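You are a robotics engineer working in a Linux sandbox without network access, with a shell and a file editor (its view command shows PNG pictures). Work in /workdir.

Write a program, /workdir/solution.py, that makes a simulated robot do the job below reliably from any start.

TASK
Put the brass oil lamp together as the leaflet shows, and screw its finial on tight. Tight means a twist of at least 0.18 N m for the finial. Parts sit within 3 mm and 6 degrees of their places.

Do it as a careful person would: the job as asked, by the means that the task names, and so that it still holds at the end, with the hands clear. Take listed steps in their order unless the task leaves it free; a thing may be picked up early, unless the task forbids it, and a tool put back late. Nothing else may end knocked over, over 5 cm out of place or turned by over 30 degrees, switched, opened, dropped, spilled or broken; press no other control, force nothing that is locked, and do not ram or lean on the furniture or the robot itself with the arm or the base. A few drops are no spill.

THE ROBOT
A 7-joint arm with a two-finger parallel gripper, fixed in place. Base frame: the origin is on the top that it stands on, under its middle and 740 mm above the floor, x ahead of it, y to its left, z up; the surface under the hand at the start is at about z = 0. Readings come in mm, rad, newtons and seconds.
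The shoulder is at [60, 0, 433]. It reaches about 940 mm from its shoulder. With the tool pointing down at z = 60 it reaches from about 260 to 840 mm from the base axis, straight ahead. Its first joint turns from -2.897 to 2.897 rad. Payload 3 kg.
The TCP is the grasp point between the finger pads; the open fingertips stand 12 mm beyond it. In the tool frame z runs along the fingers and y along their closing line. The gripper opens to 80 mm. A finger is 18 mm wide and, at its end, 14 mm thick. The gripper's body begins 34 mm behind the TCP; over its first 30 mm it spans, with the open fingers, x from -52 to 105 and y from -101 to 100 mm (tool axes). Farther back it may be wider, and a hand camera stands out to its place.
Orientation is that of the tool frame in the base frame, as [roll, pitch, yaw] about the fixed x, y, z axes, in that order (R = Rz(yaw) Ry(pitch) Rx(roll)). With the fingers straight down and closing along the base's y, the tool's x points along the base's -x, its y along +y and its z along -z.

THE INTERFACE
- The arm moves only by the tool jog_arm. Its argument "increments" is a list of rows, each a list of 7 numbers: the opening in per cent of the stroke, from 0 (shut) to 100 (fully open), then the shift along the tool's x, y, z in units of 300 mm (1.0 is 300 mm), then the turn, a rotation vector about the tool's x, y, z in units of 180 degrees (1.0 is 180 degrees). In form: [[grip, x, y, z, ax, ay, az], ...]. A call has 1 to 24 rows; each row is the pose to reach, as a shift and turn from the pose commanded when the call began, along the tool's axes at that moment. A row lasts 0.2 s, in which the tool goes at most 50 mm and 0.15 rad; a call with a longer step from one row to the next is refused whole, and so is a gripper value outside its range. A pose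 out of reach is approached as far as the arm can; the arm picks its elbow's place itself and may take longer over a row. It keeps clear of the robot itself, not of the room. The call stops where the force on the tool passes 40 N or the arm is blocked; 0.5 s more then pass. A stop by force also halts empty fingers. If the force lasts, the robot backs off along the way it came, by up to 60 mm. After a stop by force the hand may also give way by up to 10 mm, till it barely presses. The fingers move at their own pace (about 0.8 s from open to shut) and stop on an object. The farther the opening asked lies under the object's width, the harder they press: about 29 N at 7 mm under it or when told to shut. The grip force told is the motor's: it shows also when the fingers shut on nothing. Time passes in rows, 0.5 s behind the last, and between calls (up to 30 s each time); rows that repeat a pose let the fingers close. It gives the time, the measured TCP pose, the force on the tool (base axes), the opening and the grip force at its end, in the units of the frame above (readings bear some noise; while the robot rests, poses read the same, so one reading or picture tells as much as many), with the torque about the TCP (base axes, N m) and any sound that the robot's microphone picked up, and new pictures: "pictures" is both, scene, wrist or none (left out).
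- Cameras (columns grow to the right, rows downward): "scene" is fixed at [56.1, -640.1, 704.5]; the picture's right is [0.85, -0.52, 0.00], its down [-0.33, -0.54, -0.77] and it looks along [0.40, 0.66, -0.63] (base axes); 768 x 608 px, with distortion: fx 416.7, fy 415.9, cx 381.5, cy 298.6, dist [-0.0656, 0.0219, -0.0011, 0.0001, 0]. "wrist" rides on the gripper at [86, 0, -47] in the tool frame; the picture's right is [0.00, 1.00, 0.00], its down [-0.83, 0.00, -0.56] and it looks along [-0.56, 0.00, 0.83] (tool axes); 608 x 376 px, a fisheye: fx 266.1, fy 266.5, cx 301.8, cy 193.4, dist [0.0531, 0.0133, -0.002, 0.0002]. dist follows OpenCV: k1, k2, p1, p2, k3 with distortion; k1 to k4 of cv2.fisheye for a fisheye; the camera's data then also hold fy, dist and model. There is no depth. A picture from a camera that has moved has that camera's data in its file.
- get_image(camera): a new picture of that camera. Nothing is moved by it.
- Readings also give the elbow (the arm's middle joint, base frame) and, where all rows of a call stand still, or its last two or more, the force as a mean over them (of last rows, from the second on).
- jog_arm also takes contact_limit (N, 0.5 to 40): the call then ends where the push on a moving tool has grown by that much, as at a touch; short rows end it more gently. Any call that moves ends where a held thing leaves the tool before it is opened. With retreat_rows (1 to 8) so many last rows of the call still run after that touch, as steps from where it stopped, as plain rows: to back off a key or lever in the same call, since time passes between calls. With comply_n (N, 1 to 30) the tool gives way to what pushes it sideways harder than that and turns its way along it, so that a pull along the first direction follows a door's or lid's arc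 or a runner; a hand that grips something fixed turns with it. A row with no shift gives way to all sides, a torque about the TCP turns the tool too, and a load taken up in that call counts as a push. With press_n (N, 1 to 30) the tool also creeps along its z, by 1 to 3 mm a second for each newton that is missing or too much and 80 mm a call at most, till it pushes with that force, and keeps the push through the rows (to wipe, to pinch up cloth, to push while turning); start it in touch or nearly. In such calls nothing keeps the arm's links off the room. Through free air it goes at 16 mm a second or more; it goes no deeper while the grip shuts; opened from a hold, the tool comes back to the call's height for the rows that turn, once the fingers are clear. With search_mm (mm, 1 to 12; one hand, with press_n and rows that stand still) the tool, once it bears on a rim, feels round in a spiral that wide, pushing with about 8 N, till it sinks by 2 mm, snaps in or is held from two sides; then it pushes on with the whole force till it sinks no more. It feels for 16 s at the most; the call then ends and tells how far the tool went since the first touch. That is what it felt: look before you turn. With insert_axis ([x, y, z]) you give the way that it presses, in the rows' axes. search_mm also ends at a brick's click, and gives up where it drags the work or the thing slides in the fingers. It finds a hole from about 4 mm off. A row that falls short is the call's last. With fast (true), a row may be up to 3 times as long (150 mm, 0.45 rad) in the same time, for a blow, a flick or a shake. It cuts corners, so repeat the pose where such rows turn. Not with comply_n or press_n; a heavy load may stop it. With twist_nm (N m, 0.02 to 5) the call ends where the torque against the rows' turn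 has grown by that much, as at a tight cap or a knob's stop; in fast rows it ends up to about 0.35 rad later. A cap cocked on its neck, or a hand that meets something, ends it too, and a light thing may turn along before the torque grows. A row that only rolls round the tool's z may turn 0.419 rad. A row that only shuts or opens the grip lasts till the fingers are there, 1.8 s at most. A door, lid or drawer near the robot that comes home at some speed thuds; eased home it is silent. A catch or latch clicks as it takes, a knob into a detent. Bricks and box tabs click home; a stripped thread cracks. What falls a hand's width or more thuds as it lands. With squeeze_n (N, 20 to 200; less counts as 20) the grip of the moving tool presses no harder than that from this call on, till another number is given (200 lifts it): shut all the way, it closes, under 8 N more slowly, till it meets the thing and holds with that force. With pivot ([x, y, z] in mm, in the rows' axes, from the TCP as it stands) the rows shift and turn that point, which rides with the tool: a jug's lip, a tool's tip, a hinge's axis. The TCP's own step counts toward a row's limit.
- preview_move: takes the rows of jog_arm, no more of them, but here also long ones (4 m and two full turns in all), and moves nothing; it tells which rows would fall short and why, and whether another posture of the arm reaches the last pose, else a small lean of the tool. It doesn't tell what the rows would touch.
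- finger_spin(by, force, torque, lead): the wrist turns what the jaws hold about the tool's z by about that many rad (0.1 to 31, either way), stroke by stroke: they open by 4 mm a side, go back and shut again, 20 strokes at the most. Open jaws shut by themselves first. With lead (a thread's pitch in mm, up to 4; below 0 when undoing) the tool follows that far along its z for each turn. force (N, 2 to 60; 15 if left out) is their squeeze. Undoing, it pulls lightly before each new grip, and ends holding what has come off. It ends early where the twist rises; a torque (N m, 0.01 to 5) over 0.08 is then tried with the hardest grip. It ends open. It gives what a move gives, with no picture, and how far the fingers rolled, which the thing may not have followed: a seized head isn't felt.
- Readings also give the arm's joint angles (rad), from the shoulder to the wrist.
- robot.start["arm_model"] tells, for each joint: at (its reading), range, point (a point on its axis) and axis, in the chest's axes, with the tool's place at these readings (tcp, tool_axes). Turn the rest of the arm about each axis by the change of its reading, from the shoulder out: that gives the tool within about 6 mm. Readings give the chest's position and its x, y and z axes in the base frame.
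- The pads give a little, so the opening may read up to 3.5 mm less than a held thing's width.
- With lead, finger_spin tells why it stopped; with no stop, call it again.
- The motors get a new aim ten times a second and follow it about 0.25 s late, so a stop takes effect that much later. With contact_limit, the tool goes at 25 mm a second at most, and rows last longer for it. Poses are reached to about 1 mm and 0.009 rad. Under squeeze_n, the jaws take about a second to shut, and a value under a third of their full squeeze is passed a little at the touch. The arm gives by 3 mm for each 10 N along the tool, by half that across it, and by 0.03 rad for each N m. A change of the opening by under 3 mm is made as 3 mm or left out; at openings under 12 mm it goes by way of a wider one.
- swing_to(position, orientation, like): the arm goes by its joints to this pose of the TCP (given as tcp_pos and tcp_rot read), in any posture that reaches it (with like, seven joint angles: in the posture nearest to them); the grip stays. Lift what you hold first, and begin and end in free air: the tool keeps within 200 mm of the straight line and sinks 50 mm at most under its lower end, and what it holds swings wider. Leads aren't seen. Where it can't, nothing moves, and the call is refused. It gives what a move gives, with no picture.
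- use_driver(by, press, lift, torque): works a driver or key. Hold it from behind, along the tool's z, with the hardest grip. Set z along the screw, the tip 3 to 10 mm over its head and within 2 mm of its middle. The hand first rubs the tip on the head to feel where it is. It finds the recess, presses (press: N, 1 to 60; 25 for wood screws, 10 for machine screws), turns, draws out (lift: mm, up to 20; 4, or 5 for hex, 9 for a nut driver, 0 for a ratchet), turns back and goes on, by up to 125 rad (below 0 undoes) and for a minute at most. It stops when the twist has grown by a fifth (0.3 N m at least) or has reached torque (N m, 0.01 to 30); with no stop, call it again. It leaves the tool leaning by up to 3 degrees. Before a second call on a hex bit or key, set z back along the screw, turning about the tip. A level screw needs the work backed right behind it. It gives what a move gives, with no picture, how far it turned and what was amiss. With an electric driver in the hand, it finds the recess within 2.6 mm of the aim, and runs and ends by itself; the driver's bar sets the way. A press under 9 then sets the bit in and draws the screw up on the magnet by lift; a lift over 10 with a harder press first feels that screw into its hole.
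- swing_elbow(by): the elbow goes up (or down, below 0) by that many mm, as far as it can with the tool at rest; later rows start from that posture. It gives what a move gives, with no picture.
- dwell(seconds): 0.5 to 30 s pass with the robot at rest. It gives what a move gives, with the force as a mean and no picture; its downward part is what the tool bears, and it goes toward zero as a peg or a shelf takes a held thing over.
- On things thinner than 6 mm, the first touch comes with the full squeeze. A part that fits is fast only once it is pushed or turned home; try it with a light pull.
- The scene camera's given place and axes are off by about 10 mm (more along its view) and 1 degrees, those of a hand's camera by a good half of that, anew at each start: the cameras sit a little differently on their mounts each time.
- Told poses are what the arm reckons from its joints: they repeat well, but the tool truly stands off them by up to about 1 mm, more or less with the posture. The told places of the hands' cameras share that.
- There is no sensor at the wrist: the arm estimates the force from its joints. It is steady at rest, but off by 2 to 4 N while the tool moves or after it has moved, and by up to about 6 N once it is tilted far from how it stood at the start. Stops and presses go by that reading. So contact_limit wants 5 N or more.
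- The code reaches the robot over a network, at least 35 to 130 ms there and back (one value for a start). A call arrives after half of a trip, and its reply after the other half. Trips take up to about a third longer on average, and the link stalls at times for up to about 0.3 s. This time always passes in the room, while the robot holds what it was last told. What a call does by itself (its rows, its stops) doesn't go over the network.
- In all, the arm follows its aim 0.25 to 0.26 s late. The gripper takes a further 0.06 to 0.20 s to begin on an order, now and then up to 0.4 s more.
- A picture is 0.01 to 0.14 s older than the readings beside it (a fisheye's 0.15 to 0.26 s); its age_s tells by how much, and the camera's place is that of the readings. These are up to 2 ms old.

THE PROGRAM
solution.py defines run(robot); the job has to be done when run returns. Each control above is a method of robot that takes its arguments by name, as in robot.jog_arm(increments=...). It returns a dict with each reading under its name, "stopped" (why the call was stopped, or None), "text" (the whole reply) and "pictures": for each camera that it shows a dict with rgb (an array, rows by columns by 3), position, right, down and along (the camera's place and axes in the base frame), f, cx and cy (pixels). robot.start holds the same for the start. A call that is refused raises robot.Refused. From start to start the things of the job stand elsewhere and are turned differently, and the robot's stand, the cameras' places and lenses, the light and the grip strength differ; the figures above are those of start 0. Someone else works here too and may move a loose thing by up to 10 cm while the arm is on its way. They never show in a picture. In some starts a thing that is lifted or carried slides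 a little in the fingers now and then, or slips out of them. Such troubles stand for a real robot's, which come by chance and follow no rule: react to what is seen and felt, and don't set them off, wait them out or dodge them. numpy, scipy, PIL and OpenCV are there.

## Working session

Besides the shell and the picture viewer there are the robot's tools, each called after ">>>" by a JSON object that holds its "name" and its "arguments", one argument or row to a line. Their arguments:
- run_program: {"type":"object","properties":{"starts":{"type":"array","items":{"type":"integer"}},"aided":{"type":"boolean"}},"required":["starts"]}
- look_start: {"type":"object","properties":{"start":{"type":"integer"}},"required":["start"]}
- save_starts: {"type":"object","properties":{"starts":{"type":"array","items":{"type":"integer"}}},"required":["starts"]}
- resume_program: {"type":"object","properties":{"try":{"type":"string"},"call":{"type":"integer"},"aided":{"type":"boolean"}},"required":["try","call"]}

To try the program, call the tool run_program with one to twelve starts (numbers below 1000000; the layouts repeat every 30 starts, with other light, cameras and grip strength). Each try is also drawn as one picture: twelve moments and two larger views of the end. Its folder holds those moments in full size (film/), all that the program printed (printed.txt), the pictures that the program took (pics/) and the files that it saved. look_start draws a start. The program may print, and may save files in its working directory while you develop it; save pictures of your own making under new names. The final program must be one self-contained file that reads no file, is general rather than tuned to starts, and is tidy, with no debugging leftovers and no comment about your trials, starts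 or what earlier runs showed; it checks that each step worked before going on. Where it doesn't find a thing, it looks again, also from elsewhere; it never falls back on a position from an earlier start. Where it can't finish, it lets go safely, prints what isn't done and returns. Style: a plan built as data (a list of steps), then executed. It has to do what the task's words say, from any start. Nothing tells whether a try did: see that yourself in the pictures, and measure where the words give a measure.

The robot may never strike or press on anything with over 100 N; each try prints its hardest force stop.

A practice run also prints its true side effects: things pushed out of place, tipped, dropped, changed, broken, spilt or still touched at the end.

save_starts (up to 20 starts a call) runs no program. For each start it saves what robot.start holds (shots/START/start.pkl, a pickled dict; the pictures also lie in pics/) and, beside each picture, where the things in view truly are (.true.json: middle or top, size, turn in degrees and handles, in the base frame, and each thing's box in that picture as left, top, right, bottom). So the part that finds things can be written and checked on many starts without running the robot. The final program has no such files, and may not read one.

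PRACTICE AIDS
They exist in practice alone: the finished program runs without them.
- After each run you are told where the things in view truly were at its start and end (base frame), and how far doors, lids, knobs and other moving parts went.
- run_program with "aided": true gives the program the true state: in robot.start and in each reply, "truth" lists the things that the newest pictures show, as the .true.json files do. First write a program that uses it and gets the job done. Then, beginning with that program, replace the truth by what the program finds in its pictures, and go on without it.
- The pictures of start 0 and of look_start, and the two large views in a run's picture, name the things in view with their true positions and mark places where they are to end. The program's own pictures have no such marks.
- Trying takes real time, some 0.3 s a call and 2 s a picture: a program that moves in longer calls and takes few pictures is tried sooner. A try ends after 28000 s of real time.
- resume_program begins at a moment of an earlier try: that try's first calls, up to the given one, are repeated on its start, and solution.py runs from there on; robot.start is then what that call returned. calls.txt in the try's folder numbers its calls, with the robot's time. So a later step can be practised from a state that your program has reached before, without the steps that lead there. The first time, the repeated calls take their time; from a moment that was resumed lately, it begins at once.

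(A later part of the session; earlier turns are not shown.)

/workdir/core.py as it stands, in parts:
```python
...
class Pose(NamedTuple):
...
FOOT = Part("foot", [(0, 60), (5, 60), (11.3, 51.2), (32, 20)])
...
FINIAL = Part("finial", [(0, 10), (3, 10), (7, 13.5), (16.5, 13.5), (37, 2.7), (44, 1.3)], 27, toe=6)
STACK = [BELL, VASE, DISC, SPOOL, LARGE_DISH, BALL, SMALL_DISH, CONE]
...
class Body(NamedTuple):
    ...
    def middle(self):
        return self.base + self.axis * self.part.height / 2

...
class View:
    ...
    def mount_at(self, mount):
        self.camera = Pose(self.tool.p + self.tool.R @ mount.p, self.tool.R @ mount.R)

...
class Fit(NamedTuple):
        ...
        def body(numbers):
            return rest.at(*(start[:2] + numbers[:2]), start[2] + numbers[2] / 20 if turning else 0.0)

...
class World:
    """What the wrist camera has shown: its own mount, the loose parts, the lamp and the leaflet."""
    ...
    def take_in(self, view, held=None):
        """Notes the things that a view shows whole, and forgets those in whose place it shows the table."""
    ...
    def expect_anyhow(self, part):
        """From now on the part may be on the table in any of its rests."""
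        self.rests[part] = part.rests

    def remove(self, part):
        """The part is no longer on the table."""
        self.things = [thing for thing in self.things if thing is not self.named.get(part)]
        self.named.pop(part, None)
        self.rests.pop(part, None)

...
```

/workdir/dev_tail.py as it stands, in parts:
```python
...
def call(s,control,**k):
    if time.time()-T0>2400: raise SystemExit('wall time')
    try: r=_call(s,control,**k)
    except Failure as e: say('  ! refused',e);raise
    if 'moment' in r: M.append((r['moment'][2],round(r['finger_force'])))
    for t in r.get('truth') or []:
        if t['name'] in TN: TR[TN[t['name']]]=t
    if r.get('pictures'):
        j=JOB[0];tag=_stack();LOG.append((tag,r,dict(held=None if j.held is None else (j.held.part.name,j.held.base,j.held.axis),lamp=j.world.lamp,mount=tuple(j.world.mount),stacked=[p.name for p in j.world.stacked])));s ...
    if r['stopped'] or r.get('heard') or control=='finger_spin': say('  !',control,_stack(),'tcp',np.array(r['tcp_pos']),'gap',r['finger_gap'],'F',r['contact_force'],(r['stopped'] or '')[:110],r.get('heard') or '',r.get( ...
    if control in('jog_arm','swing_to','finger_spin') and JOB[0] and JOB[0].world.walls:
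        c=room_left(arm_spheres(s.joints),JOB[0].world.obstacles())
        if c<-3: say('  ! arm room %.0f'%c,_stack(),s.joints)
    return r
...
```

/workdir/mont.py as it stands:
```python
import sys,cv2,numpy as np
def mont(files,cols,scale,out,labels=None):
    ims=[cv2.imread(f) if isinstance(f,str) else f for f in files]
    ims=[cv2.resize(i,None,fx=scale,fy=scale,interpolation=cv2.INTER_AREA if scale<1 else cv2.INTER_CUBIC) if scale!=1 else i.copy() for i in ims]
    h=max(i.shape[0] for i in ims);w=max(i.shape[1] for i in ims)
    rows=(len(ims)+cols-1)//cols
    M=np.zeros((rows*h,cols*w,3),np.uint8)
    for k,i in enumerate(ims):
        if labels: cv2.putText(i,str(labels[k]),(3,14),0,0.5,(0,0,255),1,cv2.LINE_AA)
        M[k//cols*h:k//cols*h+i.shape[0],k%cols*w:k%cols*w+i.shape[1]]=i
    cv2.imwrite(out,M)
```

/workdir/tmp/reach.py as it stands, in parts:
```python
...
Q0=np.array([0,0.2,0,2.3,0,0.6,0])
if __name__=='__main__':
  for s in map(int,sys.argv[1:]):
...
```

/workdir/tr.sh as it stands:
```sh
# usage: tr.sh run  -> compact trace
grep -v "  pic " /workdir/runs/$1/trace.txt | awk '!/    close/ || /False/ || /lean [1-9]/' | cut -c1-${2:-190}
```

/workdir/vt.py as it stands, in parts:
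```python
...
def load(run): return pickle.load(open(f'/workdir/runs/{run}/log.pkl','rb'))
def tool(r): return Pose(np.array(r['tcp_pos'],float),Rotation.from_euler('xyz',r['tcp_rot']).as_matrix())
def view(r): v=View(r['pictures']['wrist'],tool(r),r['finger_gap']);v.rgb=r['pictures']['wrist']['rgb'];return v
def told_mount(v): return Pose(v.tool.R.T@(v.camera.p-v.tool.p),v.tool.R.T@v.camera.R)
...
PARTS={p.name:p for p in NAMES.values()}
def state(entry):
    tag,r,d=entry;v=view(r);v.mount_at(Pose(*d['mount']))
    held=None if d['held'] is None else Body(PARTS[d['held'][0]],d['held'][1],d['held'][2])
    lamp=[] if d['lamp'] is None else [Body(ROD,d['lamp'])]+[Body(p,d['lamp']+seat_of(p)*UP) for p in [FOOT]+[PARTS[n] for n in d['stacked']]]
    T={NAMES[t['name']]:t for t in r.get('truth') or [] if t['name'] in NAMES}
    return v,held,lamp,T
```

>>> {"name": "run_program", "arguments": {
  "starts": [330,332,334,336,339,342,345,348,353,357],
  "aided": true
}}

```text
start 330: the program ran to its end; ended at 1312 s after 760 calls; force stops 0; side effects: none; picture: runs/044_start330/film.png
truly, at the start (base frame, mm): lamp foot middle [405.0, 174.0, 103.0], turned 129.0 degrees; bell piece middle [381.0, -61.0, 9.0], turned -131.0 degrees; vase piece middle [825.0, 337.0, 15.0], turned -138.0 degrees; disc piece middle [288.0, -59.0, 6.0], turned -145.0 degrees; spool piece middle [502.0, 264.0, 12.0], turned -3.0 degrees; large oil dish middle [500.0, 13.0, 13.0], turned -8.0 degrees; ball piece middle [568.0, 121.0, 10.0], turned 75.0 degrees; small oil dish middle [567.0, 364.0, 11.0], turned 63.0 degrees; cone piece middle [269.0, -228.0, 6.0], turned -83.0 degrees; finial middle [732.0, 255.0, 14.0], turned 158.0 degrees
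truly, at the end (base frame, mm): lamp foot middle [405.0, 174.0, 103.0], turned 129.0 degrees; bell piece middle [405.0, 174.0, 41.0], turned -92.0 degrees; vase piece middle [404.0, 173.0, 65.0], turned 103.0 degrees; disc piece middle [405.0, 174.0, 86.0], turned -132.0 degrees; large oil dish middle [405.0, 174.0, 129.0], turned -28.0 degrees; ball piece middle [405.0, 174.0, 152.0], turned -68.0 degrees; small oil dish middle [404.0, 174.0, 173.0], turned -6.0 degrees; cone piece middle [404.0, 174.0, 190.0], turned -67.0 degrees; finial middle [405.0, 174.0, 223.0], turned -18.0 degrees; leaflet middle [685.0, -94.0, 133.0], turned -135.0 degrees
staging failed the bell slipped out of the fingers
   recovered in 51 s
staged vase foot [461. 208.  32.]
put the vase on the rod: the fingers did not close on the vase as they should
put the vase on the rod: the fingers did not close on the vase as they should
   recovered in 144 s
staged disc neighbour [580.  88.  25.]
   recovered in 46 s
staged spool leaflet [678.  55.  36.]
   recovered in 174 s
staged large dish neighbour [ 231. -277.   18.]
   recovered in 49 s
staged ball foot [448. 116.  32.]
   recovered in 94 s
staged small dish leaflet [541. -53.  36.]
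   recovered in 77 s
staged cone high [347. 273. 166.]
put the cone on the rod: the cone slipped out of the fingers
put the cone on the rod: the cone slipped out of the fingers
put the cone on the rod: the cone slipped out of the fingers
   recovered in 240 s
staging failed the finial slipped out of the fingers
   recovered in 70 s
The lamp is put together and its finial is tight.

start 332: the program ran to its end; ended at 1145 s after 639 calls; force stops 0; side effects: oil vase was dropped, not set down; oil finial was dropped, not set down; oil stem was dropped, not set down; oil bell was dropped, not set down; oil disc was dropped, not set down; picture: runs/044_start332/film.png
truly, at the start (base frame, mm): lamp foot middle [295.0, 228.0, 103.0], turned -8.0 degrees; bell piece middle [170.0, 165.0, 9.0], turned -98.0 degrees; vase piece middle [303.0, 551.0, 15.0], turned -122.0 degrees; disc piece middle [188.0, 37.0, 6.0], turned -53.0 degrees; spool piece middle [177.0, 461.0, 12.0], turned 18.0 degrees; large oil dish middle [345.0, 18.0, 13.0], turned 33.0 degrees; ball piece middle [184.0, 298.0, 10.0], turned 163.0 degrees; small oil dish middle [100.0, 261.0, 11.0], turned -88.0 degrees; cone piece middle [226.0, -114.0, 6.0], turned -125.0 degrees; finial middle [253.0, 331.0, 14.0], turned 14.0 degrees
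truly, at the end (base frame, mm): lamp foot middle [295.0, 228.0, 103.0], turned -8.0 degrees; bell piece middle [296.0, 228.0, 41.0], turned 97.0 degrees; vase piece middle [296.0, 227.0, 65.0], turned -128.0 degrees; disc piece middle [296.0, 228.0, 86.0], turned 61.0 degrees; large oil dish middle [295.0, 228.0, 129.0], turned 62.0 degrees; ball piece middle [295.0, 228.0, 152.0], turned 70.0 degrees; small oil dish middle [295.0, 228.0, 173.0], turned -138.0 degrees; cone piece middle [295.0, 228.0, 190.0], turned -27.0 degrees; finial middle [295.0, 228.0, 223.0], turned -124.0 degrees; leaflet middle [535.0, 333.0, 133.0], turned -94.0 degrees
staged bell high [405. 320. 160.]
   recovered in 96 s
staged vase high [246. 376. 141.]
   recovered in 47 s
staged disc high [249. 343. 152.]
put the disc on the rod: the disc does not slide down the rod
   recovered in 118 s
staged spool high [358. 333. 168.]
   recovered in 52 s
staged large dish neighbour [149. 351.  26.]
   recovered in 44 s
staged ball foot [322. 295.  32.]
   recovered in 91 s
staged small dish leaflet [413. 466.  36.]
   recovered in 47 s
staged cone neighbour [244. 303.  33.]
   recovered in 77 s
staged finial high [413. 326. 170.]
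   recovered in 95 s
The lamp is put together and its finial is tight.

start 334: the program ran to its end; ended at 1239 s after 708 calls; force stops 0; side effects: none; picture: runs/044_start334/film.png
truly, at the start (base frame, mm): lamp foot middle [413.0, -227.0, 103.0], turned -98.0 degrees; bell piece middle [174.0, -225.0, 9.0], turned 175.0 degrees; vase piece middle [660.0, -119.0, 15.0], turned -131.0 degrees; disc piece middle [242.0, -399.0, 6.0], turned -29.0 degrees; spool piece middle [546.0, -114.0, 12.0], turned 132.0 degrees; large oil dish middle [40.0, -265.0, 13.0], turned 13.0 degrees; ball piece middle [355.0, -100.0, 10.0], turned 93.0 degrees; small oil dish middle [256.0, -167.0, 11.0], turned 104.0 degrees; cone piece middle [206.0, -281.0, 6.0], turned -3.0 degrees; finial middle [613.0, -357.0, 14.0], turned 130.0 degrees; leaflet middle [304.0, -549.0, 133.0], turned -179.0 degrees
truly, at the end (base frame, mm): lamp foot middle [413.0, -227.0, 103.0], turned -98.0 degrees; bell piece middle [413.0, -227.0, 41.0], turned -160.0 degrees; vase piece middle [413.0, -228.0, 65.0], turned 33.0 degrees; disc piece middle [413.0, -227.0, 86.0], turned -79.0 degrees; large oil dish middle [413.0, -227.0, 129.0], turned 93.0 degrees; ball piece middle [413.0, -227.0, 152.0], turned 17.0 degrees; small oil dish middle [413.0, -227.0, 173.0], turned 115.0 degrees; cone piece middle [413.0, -227.0, 190.0], turned 166.0 degrees; finial middle [413.0, -227.0, 223.0], turned 121.0 degrees; leaflet middle [304.0, -549.0, 133.0], turned -179.0 degrees
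staged bell leaflet [ 331. -431.   36.]
   recovered in 73 s
staging failed the vase slipped out of the fingers
put the vase on the rod: the vase slipped out of the fingers
put the vase on the rod: the vase slipped out of the fingers
   recovered in 237 s
staged disc foot [ 469. -177.   32.]
   recovered in 56 s
staged spool leaflet [ 437. -438.   36.]
   recovered in 82 s
staged large dish leaflet [ 303. -402.   36.]
   recovered in 65 s
staged ball leaflet [ 284. -439.   36.]
   recovered in 73 s
staged small dish neighbour [ 225. -325.   18.]
put the small dish on the rod: the fingers met something on their way to the small dish
put the small dish on the rod: the fingers met something on their way to the small dish
put the small dish on the rod: the fingers met something on their way to the small dish
put the small dish on the rod: the fingers met something on their way to the small dish
   recovered in 110 s
staged cone neighbour [ 586. -349.   33.]
   recovered in 44 s
staged finial high [ 487. -325.  166.]
   recovered in 105 s
The lamp is put together and its finial is tight.

start 336: the program ran to its end; ended at 1000 s after 584 calls; force stops 0; side effects: none; picture: runs/044_start336/film.png
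truly, at the start (base frame, mm): lamp foot middle [448.0, -29.0, 103.0], turned 43.0 degrees; bell piece middle [340.0, 5.0, 9.0], turned -141.0 degrees; vase piece middle [519.0, 110.0, 15.0], turned 100.0 degrees; disc piece middle [243.0, -1.0, 6.0], turned 2.0 degrees; spool piece middle [371.0, -108.0, 12.0], turned 53.0 degrees; large oil dish middle [286.0, -187.0, 13.0], turned -137.0 degrees; ball piece middle [602.0, 70.0, 10.0], turned 50.0 degrees; small oil dish middle [356.0, 157.0, 11.0], turned 149.0 degrees; cone piece middle [217.0, -303.0, 6.0], turned 62.0 degrees; finial middle [676.0, 73.0, 14.0], turned 49.0 degrees; leaflet middle [654.0, -156.0, 133.0], turned -133.0 degrees
truly, at the end (base frame, mm): lamp foot middle [448.0, -29.0, 103.0], turned 43.0 degrees; bell piece middle [448.0, -29.0, 41.0], turned 157.0 degrees; vase piece middle [448.0, -29.0, 65.0], turned 35.0 degrees; disc piece middle [447.0, -29.0, 86.0], turned 90.0 degrees; spool piece middle [447.0, -29.0, 104.0], turned 90.0 degrees; large oil dish middle [629.0, 27.0, 18.0], turned -8.0 degrees; ball piece middle [601.0, 62.0, 10.0], turned 56.0 degrees; small oil dish middle [356.0, 157.0, 11.0], turned 149.0 degrees; cone piece middle [217.0, -303.0, 6.0], turned 62.0 degrees; finial middle [676.0, 78.0, 14.0], turned 131.0 degrees; leaflet middle [656.0, -159.0, 133.0], turned -133.0 degrees
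staged bell foot [511.   7.  32.]
   recovered in 52 s
staged vase neighbour [602. 101.  27.]
   recovered in 53 s
staged disc neighbour [ 232. -233.   32.]
   recovered in 73 s
staged spool neighbour [580.  68.  26.]
   recovered in 104 s
staged large dish leaflet [652.  55.  35.]
put the large dish on the rod: the large dish is nowhere to be seen
put the large dish on the rod: the large dish is nowhere to be seen
put the large dish on the rod: the large dish is nowhere to be seen
put the large dish on the rod: the large dish is nowhere to be seen
put the large dish on the rod: the large dish is nowhere to be seen
put the large dish on the rod: the large dish is nowhere to be seen
put the large dish on the rod: the large dish is nowhere to be seen
put the large dish on the rod: the large dish is nowhere to be seen
Stopped: a step did not work in 8 attempts. Not done: put the large dish on the rod; put the ball on the rod; put the small dish on the rod; put the cone on the rod; start the finial on its thread; screw the finial tight

start 339: the program ran to its end; ended at 1006 s after 548 calls; force stops 0; side effects: none; picture: runs/044_start339/film.png
truly, at the start (base frame, mm): lamp foot middle [238.0, 399.0, 103.0], turned -167.0 degrees; bell piece middle [184.0, 135.0, 9.0], turned -68.0 degrees; vase piece middle [469.0, 615.0, 15.0], turned -133.0 degrees; disc piece middle [131.0, 266.0, 6.0], turned 28.0 degrees; spool piece middle [318.0, 552.0, 12.0], turned 4.0 degrees; large oil dish middle [326.0, 131.0, 13.0], turned -94.0 degrees; ball piece middle [229.0, 591.0, 10.0], turned 114.0 degrees; small oil dish middle [173.0, 684.0, 11.0], turned -61.0 degrees; cone piece middle [324.0, 9.0, 6.0], turned -114.0 degrees; finial middle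 [267.0, 702.0, 14.0], turned 136.0 degrees; leaflet middle [543.0, 263.0, 133.0], turned -84.0 degrees
truly, at the end (base frame, mm): lamp foot middle [238.0, 399.0, 103.0], turned -167.0 degrees; bell piece middle [238.0, 400.0, 41.0], turned -38.0 degrees; vase piece middle [238.0, 400.0, 65.0], turned 97.0 degrees; disc piece middle [239.0, 400.0, 86.0], turned 39.0 degrees; large oil dish middle [238.0, 399.0, 129.0], turned -23.0 degrees; ball piece middle [238.0, 400.0, 152.0], turned 91.0 degrees; small oil dish middle [239.0, 399.0, 173.0], turned -131.0 degrees; cone piece middle [238.0, 399.0, 190.0], turned -71.0 degrees; finial middle [238.0, 399.0, 223.0], turned -88.0 degrees; leaflet middle [544.0, 263.0, 133.0], turned -84.0 degrees
staged bell high [131. 481. 159.]
   recovered in 46 s
staged vase leaflet [426. 295.  36.]
   recovered in 74 s
staged disc neighbour [330. 518.  30.]
   recovered in 46 s
staged spool high [285. 500. 152.]
   recovered in 57 s
staged large dish leaflet [398. 218.  36.]
   recovered in 59 s
staged ball neighbour [257. 679.  32.]
   recovered in 84 s
staged small dish high [284. 501. 151.]
   recovered in 40 s
staged cone leaflet [430. 288.  36.]
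   recovered in 63 s
staged finial high [375. 406. 122.]
   recovered in 97 s
The lamp is put together and its finial is tight.

start 342: the program ran to its end; ended at 1671 s after 926 calls; force stops 0; side effects: oil cup was dropped, not set down; oil disc was dropped, not set down; oil bell was dropped, not set down; picture: runs/044_start342/film.png
truly, at the start (base frame, mm): lamp foot middle [476.0, 79.0, 103.0], turned -153.0 degrees; bell piece middle [280.0, -8.0, 9.0], turned -168.0 degrees; vase piece middle [731.0, 270.0, 15.0], turned -6.0 degrees; disc piece middle [322.0, -103.0, 6.0], turned -146.0 degrees; spool piece middle [566.0, 196.0, 12.0], turned -32.0 degrees; large oil dish middle [168.0, -223.0, 13.0], turned -146.0 degrees; ball piece middle [527.0, 289.0, 10.0], turned 103.0 degrees; small oil dish middle [312.0, 131.0, 11.0], turned -60.0 degrees; cone piece middle [373.0, -21.0, 6.0], turned 38.0 degrees; finial middle [338.0, 323.0, 14.0], turned -177.0 degrees
truly, at the end (base frame, mm): lamp foot middle [476.0, 79.0, 103.0], turned -153.0 degrees; bell piece middle [476.0, 78.0, 41.0], turned 178.0 degrees; vase piece middle [476.0, 78.0, 65.0], turned -47.0 degrees; disc piece middle [476.0, 78.0, 86.0], turned -31.0 degrees; spool piece middle [475.0, 79.0, 104.0], turned 33.0 degrees; large oil dish middle [476.0, 79.0, 129.0], turned -43.0 degrees; ball piece middle [475.0, 79.0, 152.0], turned -39.0 degrees; small oil dish middle [475.0, 79.0, 173.0], turned -24.0 degrees; cone piece middle [475.0, 79.0, 190.0], turned 2.0 degrees; finial middle [476.0, 79.0, 223.0], turned 129.0 degrees; leaflet middle [678.0, -82.0, 133.0], turned -138.0 degrees
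staged bell high [567. 152. 190.]
   recovered in 48 s
staged vase foot [531. 120.  31.]
put the vase on the rod: the vase slipped out of the fingers
   recovered in 105 s
staged disc high [496. -41. 146.]
put the disc on the rod: the disc slipped out of the fingers
put the disc on the rod: the disc slipped out of the fingers
put the disc on the rod: the disc slipped out of the fingers
   recovered in 252 s
staged spool neighbour [360. 327.  33.]
put the spool on the rod: the spool slipped out of the fingers
put the spool on the rod: the spool could not be picked up
   recovered in 424 s
staged large dish leaflet [622.  63.  36.]
   recovered in 53 s
staged ball neighbour [359. 322.  34.]
   recovered in 56 s
staged small dish neighbour [354. 359.  34.]
put the small dish on the rod: the fingers met something on their way to the small dish
put the small dish on the rod: the fingers met something on their way to the small dish
put the small dish on the rod: the small dish slipped out of the fingers
   recovered in 120 s
staged cone high [606. 139. 166.]
   recovered in 118 s
staging failed the finial slipped out of the fingers
   recovered in 71 s
The lamp is put together and its finial is tight.

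start 345: the program ran to its end; ended at 1118 s after 631 calls; force stops 0; side effects: oil disc was dropped, not set down; oil cup was dropped, not set down; oil finial was dropped, not set down; oil vase was dropped, not set down; picture: runs/044_start345/film.png
truly, at the start (base frame, mm): lamp foot middle [527.0, 131.0, 103.0], turned 48.0 degrees; bell piece middle [297.0, 161.0, 9.0], turned -139.0 degrees; vase piece middle [592.0, 248.0, 15.0], turned 121.0 degrees; disc piece middle [217.0, -110.0, 6.0], turned -4.0 degrees; spool piece middle [477.0, 41.0, 12.0], turned 169.0 degrees; large oil dish middle [412.0, -54.0, 13.0], turned 130.0 degrees; ball piece middle [412.0, 76.0, 10.0], turned 124.0 degrees; small oil dish middle [691.0, 233.0, 11.0], turned 37.0 degrees; cone piece middle [325.0, -115.0, 6.0], turned 151.0 degrees; finial middle [753.0, 309.0, 14.0], turned -62.0 degrees; leaflet middle [735.0, -20.0, 133.0], turned -132.0 degrees
truly, at the end (base frame, mm): lamp foot middle [527.0, 131.0, 103.0], turned 48.0 degrees; bell piece middle [526.0, 131.0, 41.0], turned -172.0 degrees; vase piece middle [527.0, 131.0, 65.0], turned 61.0 degrees; disc piece middle [527.0, 131.0, 86.0], turned 179.0 degrees; large oil dish middle [527.0, 131.0, 129.0], turned -13.0 degrees; ball piece middle [526.0, 131.0, 152.0], turned 179.0 degrees; small oil dish middle [527.0, 131.0, 173.0], turned 74.0 degrees; cone piece middle [527.0, 131.0, 190.0], turned 151.0 degrees; finial middle [527.0, 131.0, 223.0], turned 112.0 degrees; leaflet middle [735.0, -20.0, 133.0], turned -132.0 degrees
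staging failed the bell slipped out of the fingers
   recovered in 51 s
staged vase high [623. 188. 126.]
   recovered in 50 s
staged disc high [532.  15. 155.]
   recovered in 77 s
staged spool leaflet [742. 151.  35.]
put the spool on the rod: the fingers did not close on the spool as they should
put the spool on the rod: the spool could not be picked up
put the spool on the rod: the spool slipped out of the fingers
   recovered in 248 s
staged large dish leaflet [652. 108.  36.]
   recovered in 98 s
staging failed the ball slipped out of the fingers
   recovered in 53 s
staged small dish foot [440. 106.  33.]
   recovered in 57 s
staged cone high [618. 202. 164.]
   recovered in 38 s
staged finial high [689. 140. 166.]
   recovered in 69 s
The lamp is put together and its finial is tight.

start 348: the program ran to its end; ended at 1006 s after 572 calls; force stops 0; side effects: oil stem was dropped, not set down; oil cup was dropped, not set down; oil finial was dropped, not set down; oil ball was dropped, not set down; oil small dish was dropped, not set down; picture: runs/044_start348/film.png
truly, at the start (base frame, mm): lamp foot middle [198.0, 420.0, 103.0], turned -14.0 degrees; bell piece middle [372.0, 228.0, 9.0], turned -114.0 degrees; vase piece middle [440.0, 646.0, 15.0], turned 100.0 degrees; disc piece middle [260.0, -15.0, 6.0], turned -29.0 degrees; spool piece middle [452.0, 456.0, 12.0], turned 154.0 degrees; large oil dish middle [285.0, 123.0, 13.0], turned 155.0 degrees; ball piece middle [398.0, 533.0, 10.0], turned -45.0 degrees; small oil dish middle [368.0, 381.0, 11.0], turned 154.0 degrees; cone piece middle [263.0, 262.0, 6.0], turned 116.0 degrees; finial middle [476.0, 373.0, 14.0], turned -114.0 degrees
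truly, at the end (base frame, mm): lamp foot middle [198.0, 420.0, 103.0], turned -14.0 degrees; bell piece middle [198.0, 421.0, 41.0], turned -108.0 degrees; vase piece middle [198.0, 421.0, 65.0], turned 87.0 degrees; disc piece middle [198.0, 420.0, 86.0], turned -85.0 degrees; large oil dish middle [199.0, 421.0, 129.0], turned -164.0 degrees; ball piece middle [199.0, 421.0, 152.0], turned -95.0 degrees; small oil dish middle [199.0, 420.0, 173.0], turned 134.0 degrees; cone piece middle [199.0, 421.0, 190.0], turned 177.0 degrees; finial middle [198.0, 420.0, 223.0], turned -142.0 degrees; leaflet middle [559.0, 101.0, 133.0], turned -136.0 degrees
staged bell leaflet [504. 210.  36.]
   recovered in 65 s
staged vase neighbour [507. 372.  32.]
   recovered in 53 s
staged disc foot [126. 455.  33.]
   recovered in 50 s
staged spool high [182. 557. 191.]
   recovered in 100 s
staged large dish neighbour [324. 242.  18.]
   recovered in 47 s
staged ball high [167. 555. 147.]
   recovered in 44 s
staged small dish high [195. 565. 163.]
   recovered in 47 s
staged cone high [221. 534. 169.]
   recovered in 38 s
staged finial high [194. 539. 173.]
   recovered in 157 s
The lamp is put together and its finial is tight.

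start 353: the program ran to its end; ended at 763 s after 414 calls; force stops 0; side effects: oil vase was dropped, not set down; oil ball was dropped, not set down; oil bell was dropped, not set down; picture: runs/044_start353/film.png
truly, at the start (base frame, mm): lamp foot middle [453.0, 41.0, 103.0], turned 153.0 degrees; bell piece middle [258.0, -19.0, 9.0], turned -111.0 degrees; vase piece middle [635.0, 340.0, 15.0], turned 139.0 degrees; disc piece middle [388.0, -310.0, 6.0], turned 168.0 degrees; spool piece middle [456.0, 213.0, 12.0], turned 5.0 degrees; large oil dish middle [379.0, -103.0, 13.0], turned -132.0 degrees; ball piece middle [447.0, 374.0, 10.0], turned 80.0 degrees; small oil dish middle [595.0, 165.0, 11.0], turned 166.0 degrees; cone piece middle [327.0, -184.0, 6.0], turned -104.0 degrees; finial middle [760.0, 190.0, 14.0], turned -106.0 degrees
truly, at the end (base frame, mm): lamp foot middle [453.0, 41.0, 103.0], turned 153.0 degrees; bell piece middle [453.0, 41.0, 41.0], turned -74.0 degrees; vase piece middle [452.0, 41.0, 65.0], turned 30.0 degrees; disc piece middle [453.0, 40.0, 86.0], turned -112.0 degrees; spool piece middle [453.0, 40.0, 104.0], turned -67.0 degrees; large oil dish middle [453.0, 41.0, 129.0], turned -92.0 degrees; ball piece middle [453.0, 41.0, 152.0], turned -141.0 degrees; small oil dish middle [568.0, 150.0, 11.0], turned 166.0 degrees; cone piece middle [327.0, -184.0, 6.0], turned -104.0 degrees; finial middle [760.0, 190.0, 14.0], turned -106.0 degrees; leaflet middle [649.0, -94.0, 133.0], turned -132.0 degrees
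staged bell high [402. -66. 147.]
   recovered in 118 s
staged vase high [576. 104. 174.]
   recovered in 52 s
staged disc foot [427. 108.  33.]
   recovered in 52 s
staged spool high [515. 176. 123.]
   recovered in 59 s
staged large dish neighbour [566. 246.  28.]
   recovered in 47 s
staged ball high [560. 147. 163.]
   recovered in 112 s
staging failed there is no room to pick the small dish up
put the small dish on the rod: there is no room to pick the small dish up
put the small dish on the rod: there is no room to pick the small dish up
put the small dish on the rod: there is no room to pick the small dish up
put the small dish on the rod: there is no room to pick the small dish up
put the small dish on the rod: there is no room to pick the small dish up
put the small dish on the rod: there is no room to pick the small dish up
put the small dish on the rod: there is no room to pick the small dish up
put the small dish on the rod: there is no room to pick the small dish up
Stopped: a step did not work in 8 attempts. Not done: put the small dish on the rod; put the cone on the rod; start the finial on its thread; screw the finial tight

start 357: the program ran to its end; ended at 1050 s after 611 calls; force stops 0; side effects: oil finial was dropped, not set down; oil stem was dropped, not set down; oil disc was dropped, not set down; picture: runs/044_start357/film.png
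truly, at the start (base frame, mm): lamp foot middle [428.0, 4.0, 103.0], turned 32.0 degrees; bell piece middle [257.0, -66.0, 9.0], turned -113.0 degrees; vase piece middle [750.0, 323.0, 15.0], turned -137.0 degrees; disc piece middle [336.0, 98.0, 6.0], turned 93.0 degrees; spool piece middle [664.0, 124.0, 12.0], turned 17.0 degrees; large oil dish middle [321.0, -191.0, 13.0], turned -123.0 degrees; ball piece middle [649.0, 258.0, 10.0], turned 158.0 degrees; small oil dish middle [504.0, 165.0, 11.0], turned -85.0 degrees; cone piece middle [305.0, -358.0, 6.0], turned -62.0 degrees; finial middle [399.0, 232.0, 14.0], turned 161.0 degrees; leaflet middle [622.0, -152.0, 133.0], turned -133.0 degrees
truly, at the end (base frame, mm): lamp foot middle [428.0, 4.0, 103.0], turned 32.0 degrees; bell piece middle [429.0, 5.0, 41.0], turned -105.0 degrees; vase piece middle [429.0, 4.0, 65.0], turned -23.0 degrees; disc piece middle [428.0, 5.0, 86.0], turned 47.0 degrees; spool piece middle [429.0, 4.0, 104.0], turned -90.0 degrees; large oil dish middle [428.0, 4.0, 129.0], turned -108.0 degrees; ball piece middle [428.0, 4.0, 152.0], turned -5.0 degrees; small oil dish middle [429.0, 4.0, 173.0], turned -176.0 degrees; cone piece middle [429.0, 4.0, 190.0], turned -45.0 degrees; finial middle [428.0, 4.0, 223.0], turned 70.0 degrees; leaflet middle [624.0, -155.0, 133.0], turned -134.0 degrees
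staged bell leaflet [618.   9.  36.]
put the bell on the rod: the bell slipped out of the fingers
   recovered in 116 s
staged vase leaflet [652.  39.  35.]
   recovered in 74 s
staged disc high [ 399. -130.  127.]
   recovered in 83 s
staged spool high [569.  19. 139.]
   recovered in 50 s
staged large dish leaflet [609.  41.  36.]
   recovered in 50 s
staged ball high [586.  34. 121.]
put the ball on the rod: the ball slipped out of the fingers
   recovered in 83 s
staged small dish leaflet [624.  37.  35.]
   recovered in 52 s
staged cone neighbour [395. 259.  34.]
   recovered in 42 s
staged finial high [556. -32. 183.]
   recovered in 84 s
The lamp is put together and its finial is tight.
```

```bash
cd /workdir; t(){ sh tr.sh 044_start$1 200 | awk -v a=$2 -v b=$3 '$1>=a && $1<=b' | grep -v "X visit\|X travel\|X check_hold"; }; grep -h STAGED runs/044_start353/trace.txt | tail -1; t 353 600 700 | head -40; echo; grep -h STAGED runs/044_start342/trace.txt;
```

```text
 595.9 STAGED ball high [560.2 147.3 163.1]
 601.6   X take OutOfReach no pose for it is in reach and clear
 603.5   X take OutOfReach no pose for it is in reach and clear
 607.1   X take OutOfReach no pose for it is in reach and clear
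 608.3   X take OutOfReach no pose for it is in reach and clear
 610.4   X take OutOfReach no pose for it is in reach and clear
 613.6   X take OutOfReach no pose for it is in reach and clear
 614.9   X take OutOfReach no pose for it is in reach and clear
 636.7 take ball moving_grips True q [ 0.2  0.5  0.2  2.2 -0.5  0.8 -3.4] tilt -0.45 gap 28.9 N 39.9
 651.2 put_down [('finial', array([760.2, 189.4,  13.5]), array([-0.3, -1. ,  0. ])), ('ball', array([392.7, 221.6,  10. ]), array([0., 0., 1.]))]
 671.2 take ball threading_grips True q [ 1.4  0.5 -0.5  2.3 -0.3  0.9 -0.5] tilt 0.72 gap 28.9 N 39.6
 677.1     close ball moved [ 0.1 -0.  -0.5] lean 3 err [ 0.4  0.1 -0.6] tilt 0
 677.1 sight lamp [452.8  40.6   0. ] [-0.2 -0.4] q [ 0.3  0.3 -0.1  2.1 -0.1  1.4 -0.1]
 682.5   ! jog_arm thread>enter>move tcp [454.4  41.4 221.5] gap 28.9 F [1.0, 2.9, 0.9] stopped in row 6: the force on the tool changed by as much as was asked; the commanded pose now lies on the ro  
 695.3 enter [ -1.4  -0.3 145.2]
 696.4   ! jog_arm thread>move tcp [453.7  41.4 158.7] gap 28.9 F [1.9, 2.9, 2.2] stopped in row 2: the force on the tool changed by as much as was asked; the commanded pose now lies on the ro  
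 697.5   ! jog_arm thread>move tcp [453.9  41.4 158.7] gap 28.9 F [2.1, 3.0, 2.5] stopped in row 2: the force on the tool changed by as much as was asked; the commanded pose now lies on the ro  

  81.8 STAGED bell high [567.2 152.  189.9]
 171.8 STAGED vase foot [531.3 120.5  31.5]
 305.2 STAGED disc high [495.6 -40.7 146.5]
 591.5 STAGED spool neighbour [359.6 326.8  32.7]
1053.4 STAGED large dish leaflet [621.7  63.3  36.2]
1142.0 STAGED ball neighbour [359.  321.8  33.6]
1235.1 STAGED small dish neighbour [353.9 359.3  34.3]
1391.4 STAGED cone high [606.2 139.1 165.6]
```

View /workdir/runs/044_start353/film.png

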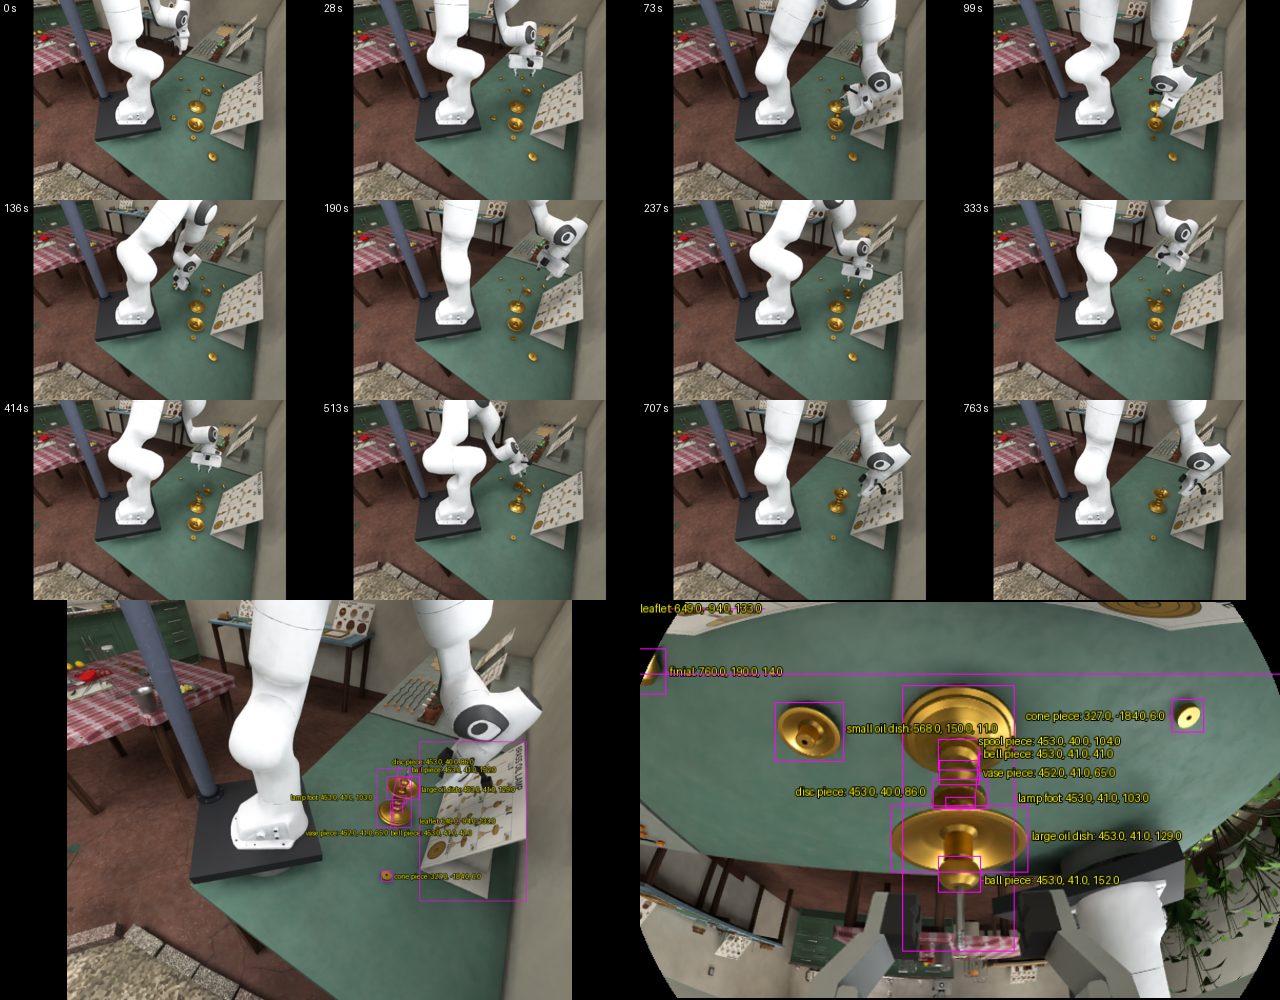

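```bash
cd /workdir && cat > tmp/wreplay.py <<'E'
import sys; sys.path.insert(0,'/workdir')
from vt import *
np.set_printoptions(suppress=True,precision=1,linewidth=200)
def replay(run,t0,t1,loose=(),show=True):
    L=load(run);w=None;out=[]
    for i,e in enumerate(L):
        tag,r,d=e
        if r['time']>t1: break
        v,held,lamp,T=state(e)
        if w is None: w=World(r['pictures']['wrist'],tool(r));w.scale_doubt=0
        if d['lamp'] is None and i<3: continue
        w.mount=Pose(*L[min(8,len(L)-1)][2]['mount']);v.mount_at(w.mount)
        if d['lamp'] is not None: w.lamp=d['lamp'];w.remove(FOOT)
        w.stacked=[PARTS[n] for n in d['stacked']]
        for p in w.stacked: w.remove(p)
        nxt=(STACK+[FINIAL])[min(len(w.stacked),8)]
        if held is not None: w.remove(held.part)
        elif r['finger_force']>10: w.remove(nxt);continue
        elif d['lamp'] is not None: w.expect_anyhow(nxt)
        w.take_in(v,held)
        if r['time']>=t0:
            names={id(t):p.name for p,t in w.named.items()}
            if show: print(i,'%.0f'%r['time'],tag.split('>')[-1],[(names.get(id(t),'?'+t.body.part.name),t.body.middle.round().tolist(),round(t.rest.lean,1)) for t in w.things if names.get(id(t)) in (None,nxt.name) or names.get(id(t)) in loose],'TRUE',T.get(nxt,{}).get('centre'),T.get(nxt,{}).get('tilt'))
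            out.append((i,v,[t.body for t in w.things]))
    return w,out
if __name__=='__main__': replay('044_start'+sys.argv[1],float(sys.argv[2]),float(sys.argv[3]),sys.argv[4:])
E
export OMP_NUM_THREADS=1; python tmp/wreplay.py 353 560 720 "small dish" | cut -c1-250; t(){ sh tr.sh 044_start$1 180 | awk -v a=$2 -v b=$3 '$1>=a && $1<=b' | grep -v "X visit\|X travel\|X check_hold"; }; t 342 305 1000 | uniq -f1 | cut -c1-170
```

```text
62 560 sits_at [('small dish', [594.0, 166.0, 11.0], np.float64(0.0))] TRUE [453.0, 41.0, 129.0] 0
63 574 take [('small dish', [594.0, 166.0, 11.0], np.float64(0.0)), ('ball', [447.0, 375.0, 10.0], np.float64(0.0))] TRUE [447.0, 374.0, 10.0] 0
64 578 take [('small dish', [594.0, 166.0, 11.0], np.float64(0.0)), ('ball', [447.0, 374.0, 10.0], np.float64(0.0))] TRUE [447.0, 374.0, 10.0] 0
66 586  [('small dish', [594.0, 166.0, 11.0], np.float64(0.0))] TRUE [447.0, 375.0, 130.0] 0
67 598 look_down_on [('small dish', [594.0, 166.0, 11.0], np.float64(0.0)), ('?small dish', [569.0, 150.0, 11.0], np.float64(0.0)), ('ball', [483.0, 108.0, 10.0], np.float64(0.0))] TRUE [483.0, 108.0, 10.0] 0
68 626 take [('small dish', [594.0, 166.0, 11.0], np.float64(0.0)), ('?small dish', [569.0, 150.0, 11.0], np.float64(0.0)), ('ball', [483.0, 108.0, 10.0], np.float64(0.0))] TRUE [483.0, 108.0, 10.0] 0
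69 629 take [('small dish', [594.0, 166.0, 11.0], np.float64(0.0)), ('?small dish', [569.0, 150.0, 11.0], np.float64(0.0)), ('ball', [483.0, 108.0, 10.0], np.float64(0.0))] TRUE [483.0, 108.0, 10.0] 0
71 651 put_down [('small dish', [594.0, 166.0, 11.0], np.float64(0.0)), ('?small dish', [569.0, 150.0, 11.0], np.float64(0.0)), ('ball', [393.0, 222.0, 10.0], np.float64(0.0))] TRUE [393.0, 221.0, 10.0] 0
72 660 take [('small dish', [594.0, 166.0, 11.0], np.float64(0.0)), ('?small dish', [568.0, 150.0, 11.0], np.float64(0.0)), ('ball', [394.0, 221.0, 10.0], np.float64(0.0))] TRUE [393.0, 221.0, 10.0] 0
73 663 take [('small dish', [594.0, 166.0, 11.0], np.float64(0.0)), ('?small dish', [568.0, 150.0, 11.0], np.float64(0.0)), ('ball', [393.0, 222.0, 10.0], np.float64(0.0))] TRUE [393.0, 221.0, 10.0] 0
75 677 sight [('small dish', [594.0, 166.0, 11.0], np.float64(0.0)), ('?small dish', [568.0, 150.0, 11.0], np.float64(0.0))] TRUE [480.0, 54.0, 239.0] 0
76 708 sits_at [('small dish', [594.0, 166.0, 11.0], np.float64(0.0)), ('?small dish', [569.0, 150.0, 11.0], np.float64(0.0))] TRUE [453.0, 41.0, 152.0] 0
 305.2 STAGED disc high [495.6 -40.7 146.5]
 307.1 search ['ball', 'finial', 'small dish', 'cone', 'large dish', 'spool', 'disc']
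 309.7   X take OutOfReach no pose for it is in reach and clear
 322.0   ! arm room -5 thread>fetch>stand_up>take>move [-0.1  0.8  0.   2.4  0.  -0.   0.3]
 323.4   ! arm room -4 thread>fetch>stand_up>take [-0.1  0.8  0.   2.4  0.  -0.   0.3]
 325.8   ! jog_arm thread>fetch>stand_up>take>leave>move tcp [496.8 -41.7  71.9] gap 12.7 F [-0.3, 0.8, -1.7] stopped in row 5: the held thing left the tool; the commande
 327.4   X take Failure the disc slipped out of the fingers
 338.9     height disc None [494.0, -42.0, 6.0]
 338.9 sits_at disc False real 482 q [-0.5  0.4  0.4  2.4  0.2  0.6 -2.4]
 341.0   X take OutOfReach no pose for it is in reach and clear
 363.5 take disc moving_grips True q [-0.1  0.4 -0.   2.6 -0.   0.2  0.3] tilt -0.00 gap 45.1 N 34.1
 363.5   ! detour 3
 372.5   ! swing_to thread>fetch>stand_up>put_down>visit>travel tcp [ 389.6 -379.1  114.5] gap 0.0 F [0.2, 2.1, -2.7] the held thing left the tool; the commanded pose is 
 372.5   ! swing off False [-0.8  0.7 -0.   2.2 -0.   0.2  0.3] [-0.9  0.5 -0.   2.3  0.   0.4  0.3]
 374.1   X put_down Failure the disc slipped out of the fingers
 375.6   ! detour 3
 385.4     height disc None [390.0, -380.0, 6.0]
 397.4 sits_at disc False real 538 q [-1.   0.4  0.8  2.7  0.3  0.2 -1.9]
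 406.8 search ['ball', 'finial', 'small dish', 'cone', 'large dish', 'spool', 'disc']
 409.4   ! detour 3
 432.6 take disc threading_grips True q [-1.7  0.7  0.7  2.2  0.3  0.7  0.9] tilt 0.72 gap 45.1 N 33.9
 432.6   ! detour 4
 436.3   ! swing_to thread>enter>sight>visit>travel tcp [ 248.4 -452.4  189.1] gap 0.0 F [0.8, 0.3, -0.1] the held thing left the tool; the commanded pose is now the meas
 436.3   ! swing off False [-2.   0.4  0.8  2.5  0.1  0.4  0.7] [-2.   0.4  0.7  2.5  0.2  0.4  0.7]
 437.9   X sight Failure the disc slipped out of the fingers
 437.9   X enter Failure the disc slipped out of the fingers
 439.1   ! detour 3
 457.3     height disc None [255.0, -474.0, 6.0]
 476.1 sits_at disc False real 621 q [ 1.1  0.3 -0.7  2.7  2.3  0.3 -2.2]
 485.9   ! swing off True [ 0.3  0.  -0.2  2.6  0.2  0.6 -0.1] [ 0.8  0.  -0.6  2.6  0.2  0.6 -0.1]
 488.1   ! swing off True [-0.1  0.   0.2  2.5  0.2  1.1  0.3] [0.1 0.  0.  2.5 0.2 1.1 0.3]
 489.0 search ['ball', 'finial', 'small dish', 'cone', 'large dish', 'disc']
 491.5   ! detour 4
 517.2 take disc threading_grips True q [-1.6  0.7  0.3  1.8  0.2  1.2  0.5] tilt 0.72 gap 45.3 N 34.1
 517.2   ! detour 5
 532.7     close disc moved [-0.6 -0.2  0. ] lean 4 err [-0.6 -0.1  0.4] tilt 0
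 532.7 sight lamp [475.1  79.4   0. ] [-0.9  0.4] q [0.2 0.4 0.  2.  0.  1.5 0. ]
 539.9 enter [ -0.1  -0.3 199.8]
 556.7     height disc 1.5 [476.0, 78.0, 86.0]
 556.7 sits_at disc True real 704 q [-0.5  0.4  0.4  2.4  0.2  0.6 -2.4]
 581.1 take spool threading_grips True q [ 1.3  0.8 -0.8  2.1 -0.2  0.6 -1. ] tilt 0.72 gap 23.0 N 34.3
 591.5 STAGED spool neighbour [359.6 326.8  32.7]
 594.8 search ['ball', 'finial', 'small dish', 'cone', 'large dish', 'spool']
 608.1 take spool moving_grips False q [0.2 0.7 0.4 2.  0.2 1.2 0.4] tilt 0.90 gap 40.0 N 0.1
 622.4 take spool moving_grips False q [ 2.   0.7 -0.9  2.7  0.1 -0.   1.5] tilt -0.52 gap 40.0 N 0.1
 641.2 take spool moving_grips False q [ 0.2  0.5  0.4  2.3  0.1  0.8 -2.6] tilt -0.52 gap 40.0 N 0.1
 653.4 take spool moving_grips False q [ 0.8  0.3 -0.   2.6  0.   0.2  0.7] tilt 0.00 gap 40.0 N 0.0
 670.9 take spool moving_grips True q [0.4 0.4 0.3 2.5 0.1 0.4 0.6] tilt 0.20 gap 23.0 N 34.2
 680.2   ! jog_arm thread>fetch>stand_up>put_down>move tcp [398.4 214.7  21.2] gap 23.0 F [0.2, -0.4, 3.5] stopped in row 9: the force on the tool changed by as much as w
 683.9 put_down [('finial', array([332.4, 319.3,  10.1]), array([-0.9,  0. , -0.4])), ('spool', array([383.8, 213.2,  12. ]), array([-1.,  0.,  0.]))]
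 702.3 take spool moving_grips False q [ 2.   0.9 -0.9  2.6  2.4  0.2 -1. ] tilt -0.52 gap 40.0 N 0.1
 726.6 take spool moving_grips True q [0.1 0.6 0.3 2.1 0.2 1.3 0.3] tilt 0.90 gap 22.8 N 33.8
 726.6   ! detour 4
 749.4 put_down [('finial', array([332.6, 318.7,  10.1]), array([-0.9, -0.1, -0.4]))]
 766.6 search ['ball', 'finial', 'small dish', 'cone', 'large dish', 'spool']
 768.5   ! detour 3
 790.5   ! jog_arm thread>fetch>take>leave>move tcp [ 384.5 -325.    97.5] gap 0.0 F [1.4, -0.6, 2.7] stopped in row 8: the held thing left the tool; the commanded pose i
 791.9   X take Failure the spool slipped out of the fingers
 794.5   ! detour 4
 808.3     height spool None [397.0, -327.0, 12.0]
 814.1 sits_at spool False real 1008 q [ 0.2  0.5 -0.   2.1 -0.1  0.9 -3.2]
 823.1 search ['ball', 'finial', 'small dish', 'cone', 'large dish', 'spool']
 825.8   ! detour 3
 838.5 take spool moving_grips False q [-0.9  0.5  0.1  2.3 -0.3  0.6 -3.4] tilt -0.25 gap 40.0 N 0.0
 853.5 take spool moving_grips False q [-0.1  0.5 -0.6  2.4  2.2  0.4 -2.3] tilt -0.52 gap 40.0 N 0.0
 863.5 take spool moving_grips False q [-0.6  0.4 -0.1  2.3 -0.   0.6 -0.4] tilt 0.20 gap 40.0 N 0.1
 877.6 take spool moving_grips False q [-0.3  0.5 -0.5  2.6  2.5  0.9  0.3] tilt 0.90 gap 40.0 N 0.0
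 891.0 take spool moving_grips False q [-0.7  0.5 -0.1  2.3 -0.1  0.6 -3.4] tilt -0.25 gap 40.0 N 0.0
 902.1 take spool moving_grips False q [-0.1  0.5 -0.5  2.4  2.2  0.4 -2.3] tilt -0.52 gap 40.0 N 0.1
 913.1 take spool moving_grips False q [-0.6  0.4 -0.1  2.3 -0.   0.5 -0.4] tilt 0.20 gap 40.0 N 0.1
 923.5 take spool moving_grips False q [-0.4  0.4 -0.4  2.5  2.5  0.8  0.3] tilt 0.90 gap 40.0 N 0.0
 923.5 sits_at spool False real 1127 q [-0.4  0.4 -0.4  2.5  2.5  0.8  0.3]
 946.5 take spool moving_grips True q [-0.7  0.5 -0.   2.3 -0.2  0.6 -3.4] tilt -0.25 gap 22.8 N 34.6
 961.4   ! jog_arm thread>fetch>stand_up>put_down>move tcp [ 301.6 -242.1   22.3] gap 22.8 F [0.4, -2.2, 4.2] stopped in row 9: the force on the tool changed by as much a
 965.0 put_down [('finial', array([332.6, 318.1,  10.1]), array([-0.9, -0.1, -0.4])), ('spool', array([ 305.5, -247.1,   12. ]), array([0., 0., 1.]))]
 983.5 take spool threading_grips True q [-0.4  0.4 -0.3  2.4 -0.1  1.  -0.2] tilt 0.72 gap 23.0 N 34.2
 989.9     close spool moved [ 0.2  0.  -0.9] lean 1 err [-0.7 -0.4 -1.2] tilt 0
 989.9 sight lamp [475.2  78.4   0. ] [-0.8 -0.6] q [ 0.3  0.4 -0.1  2.  -0.1  1.5 -0.1]
 996.9 enter [ -0.1  -0.1 200.4]
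```

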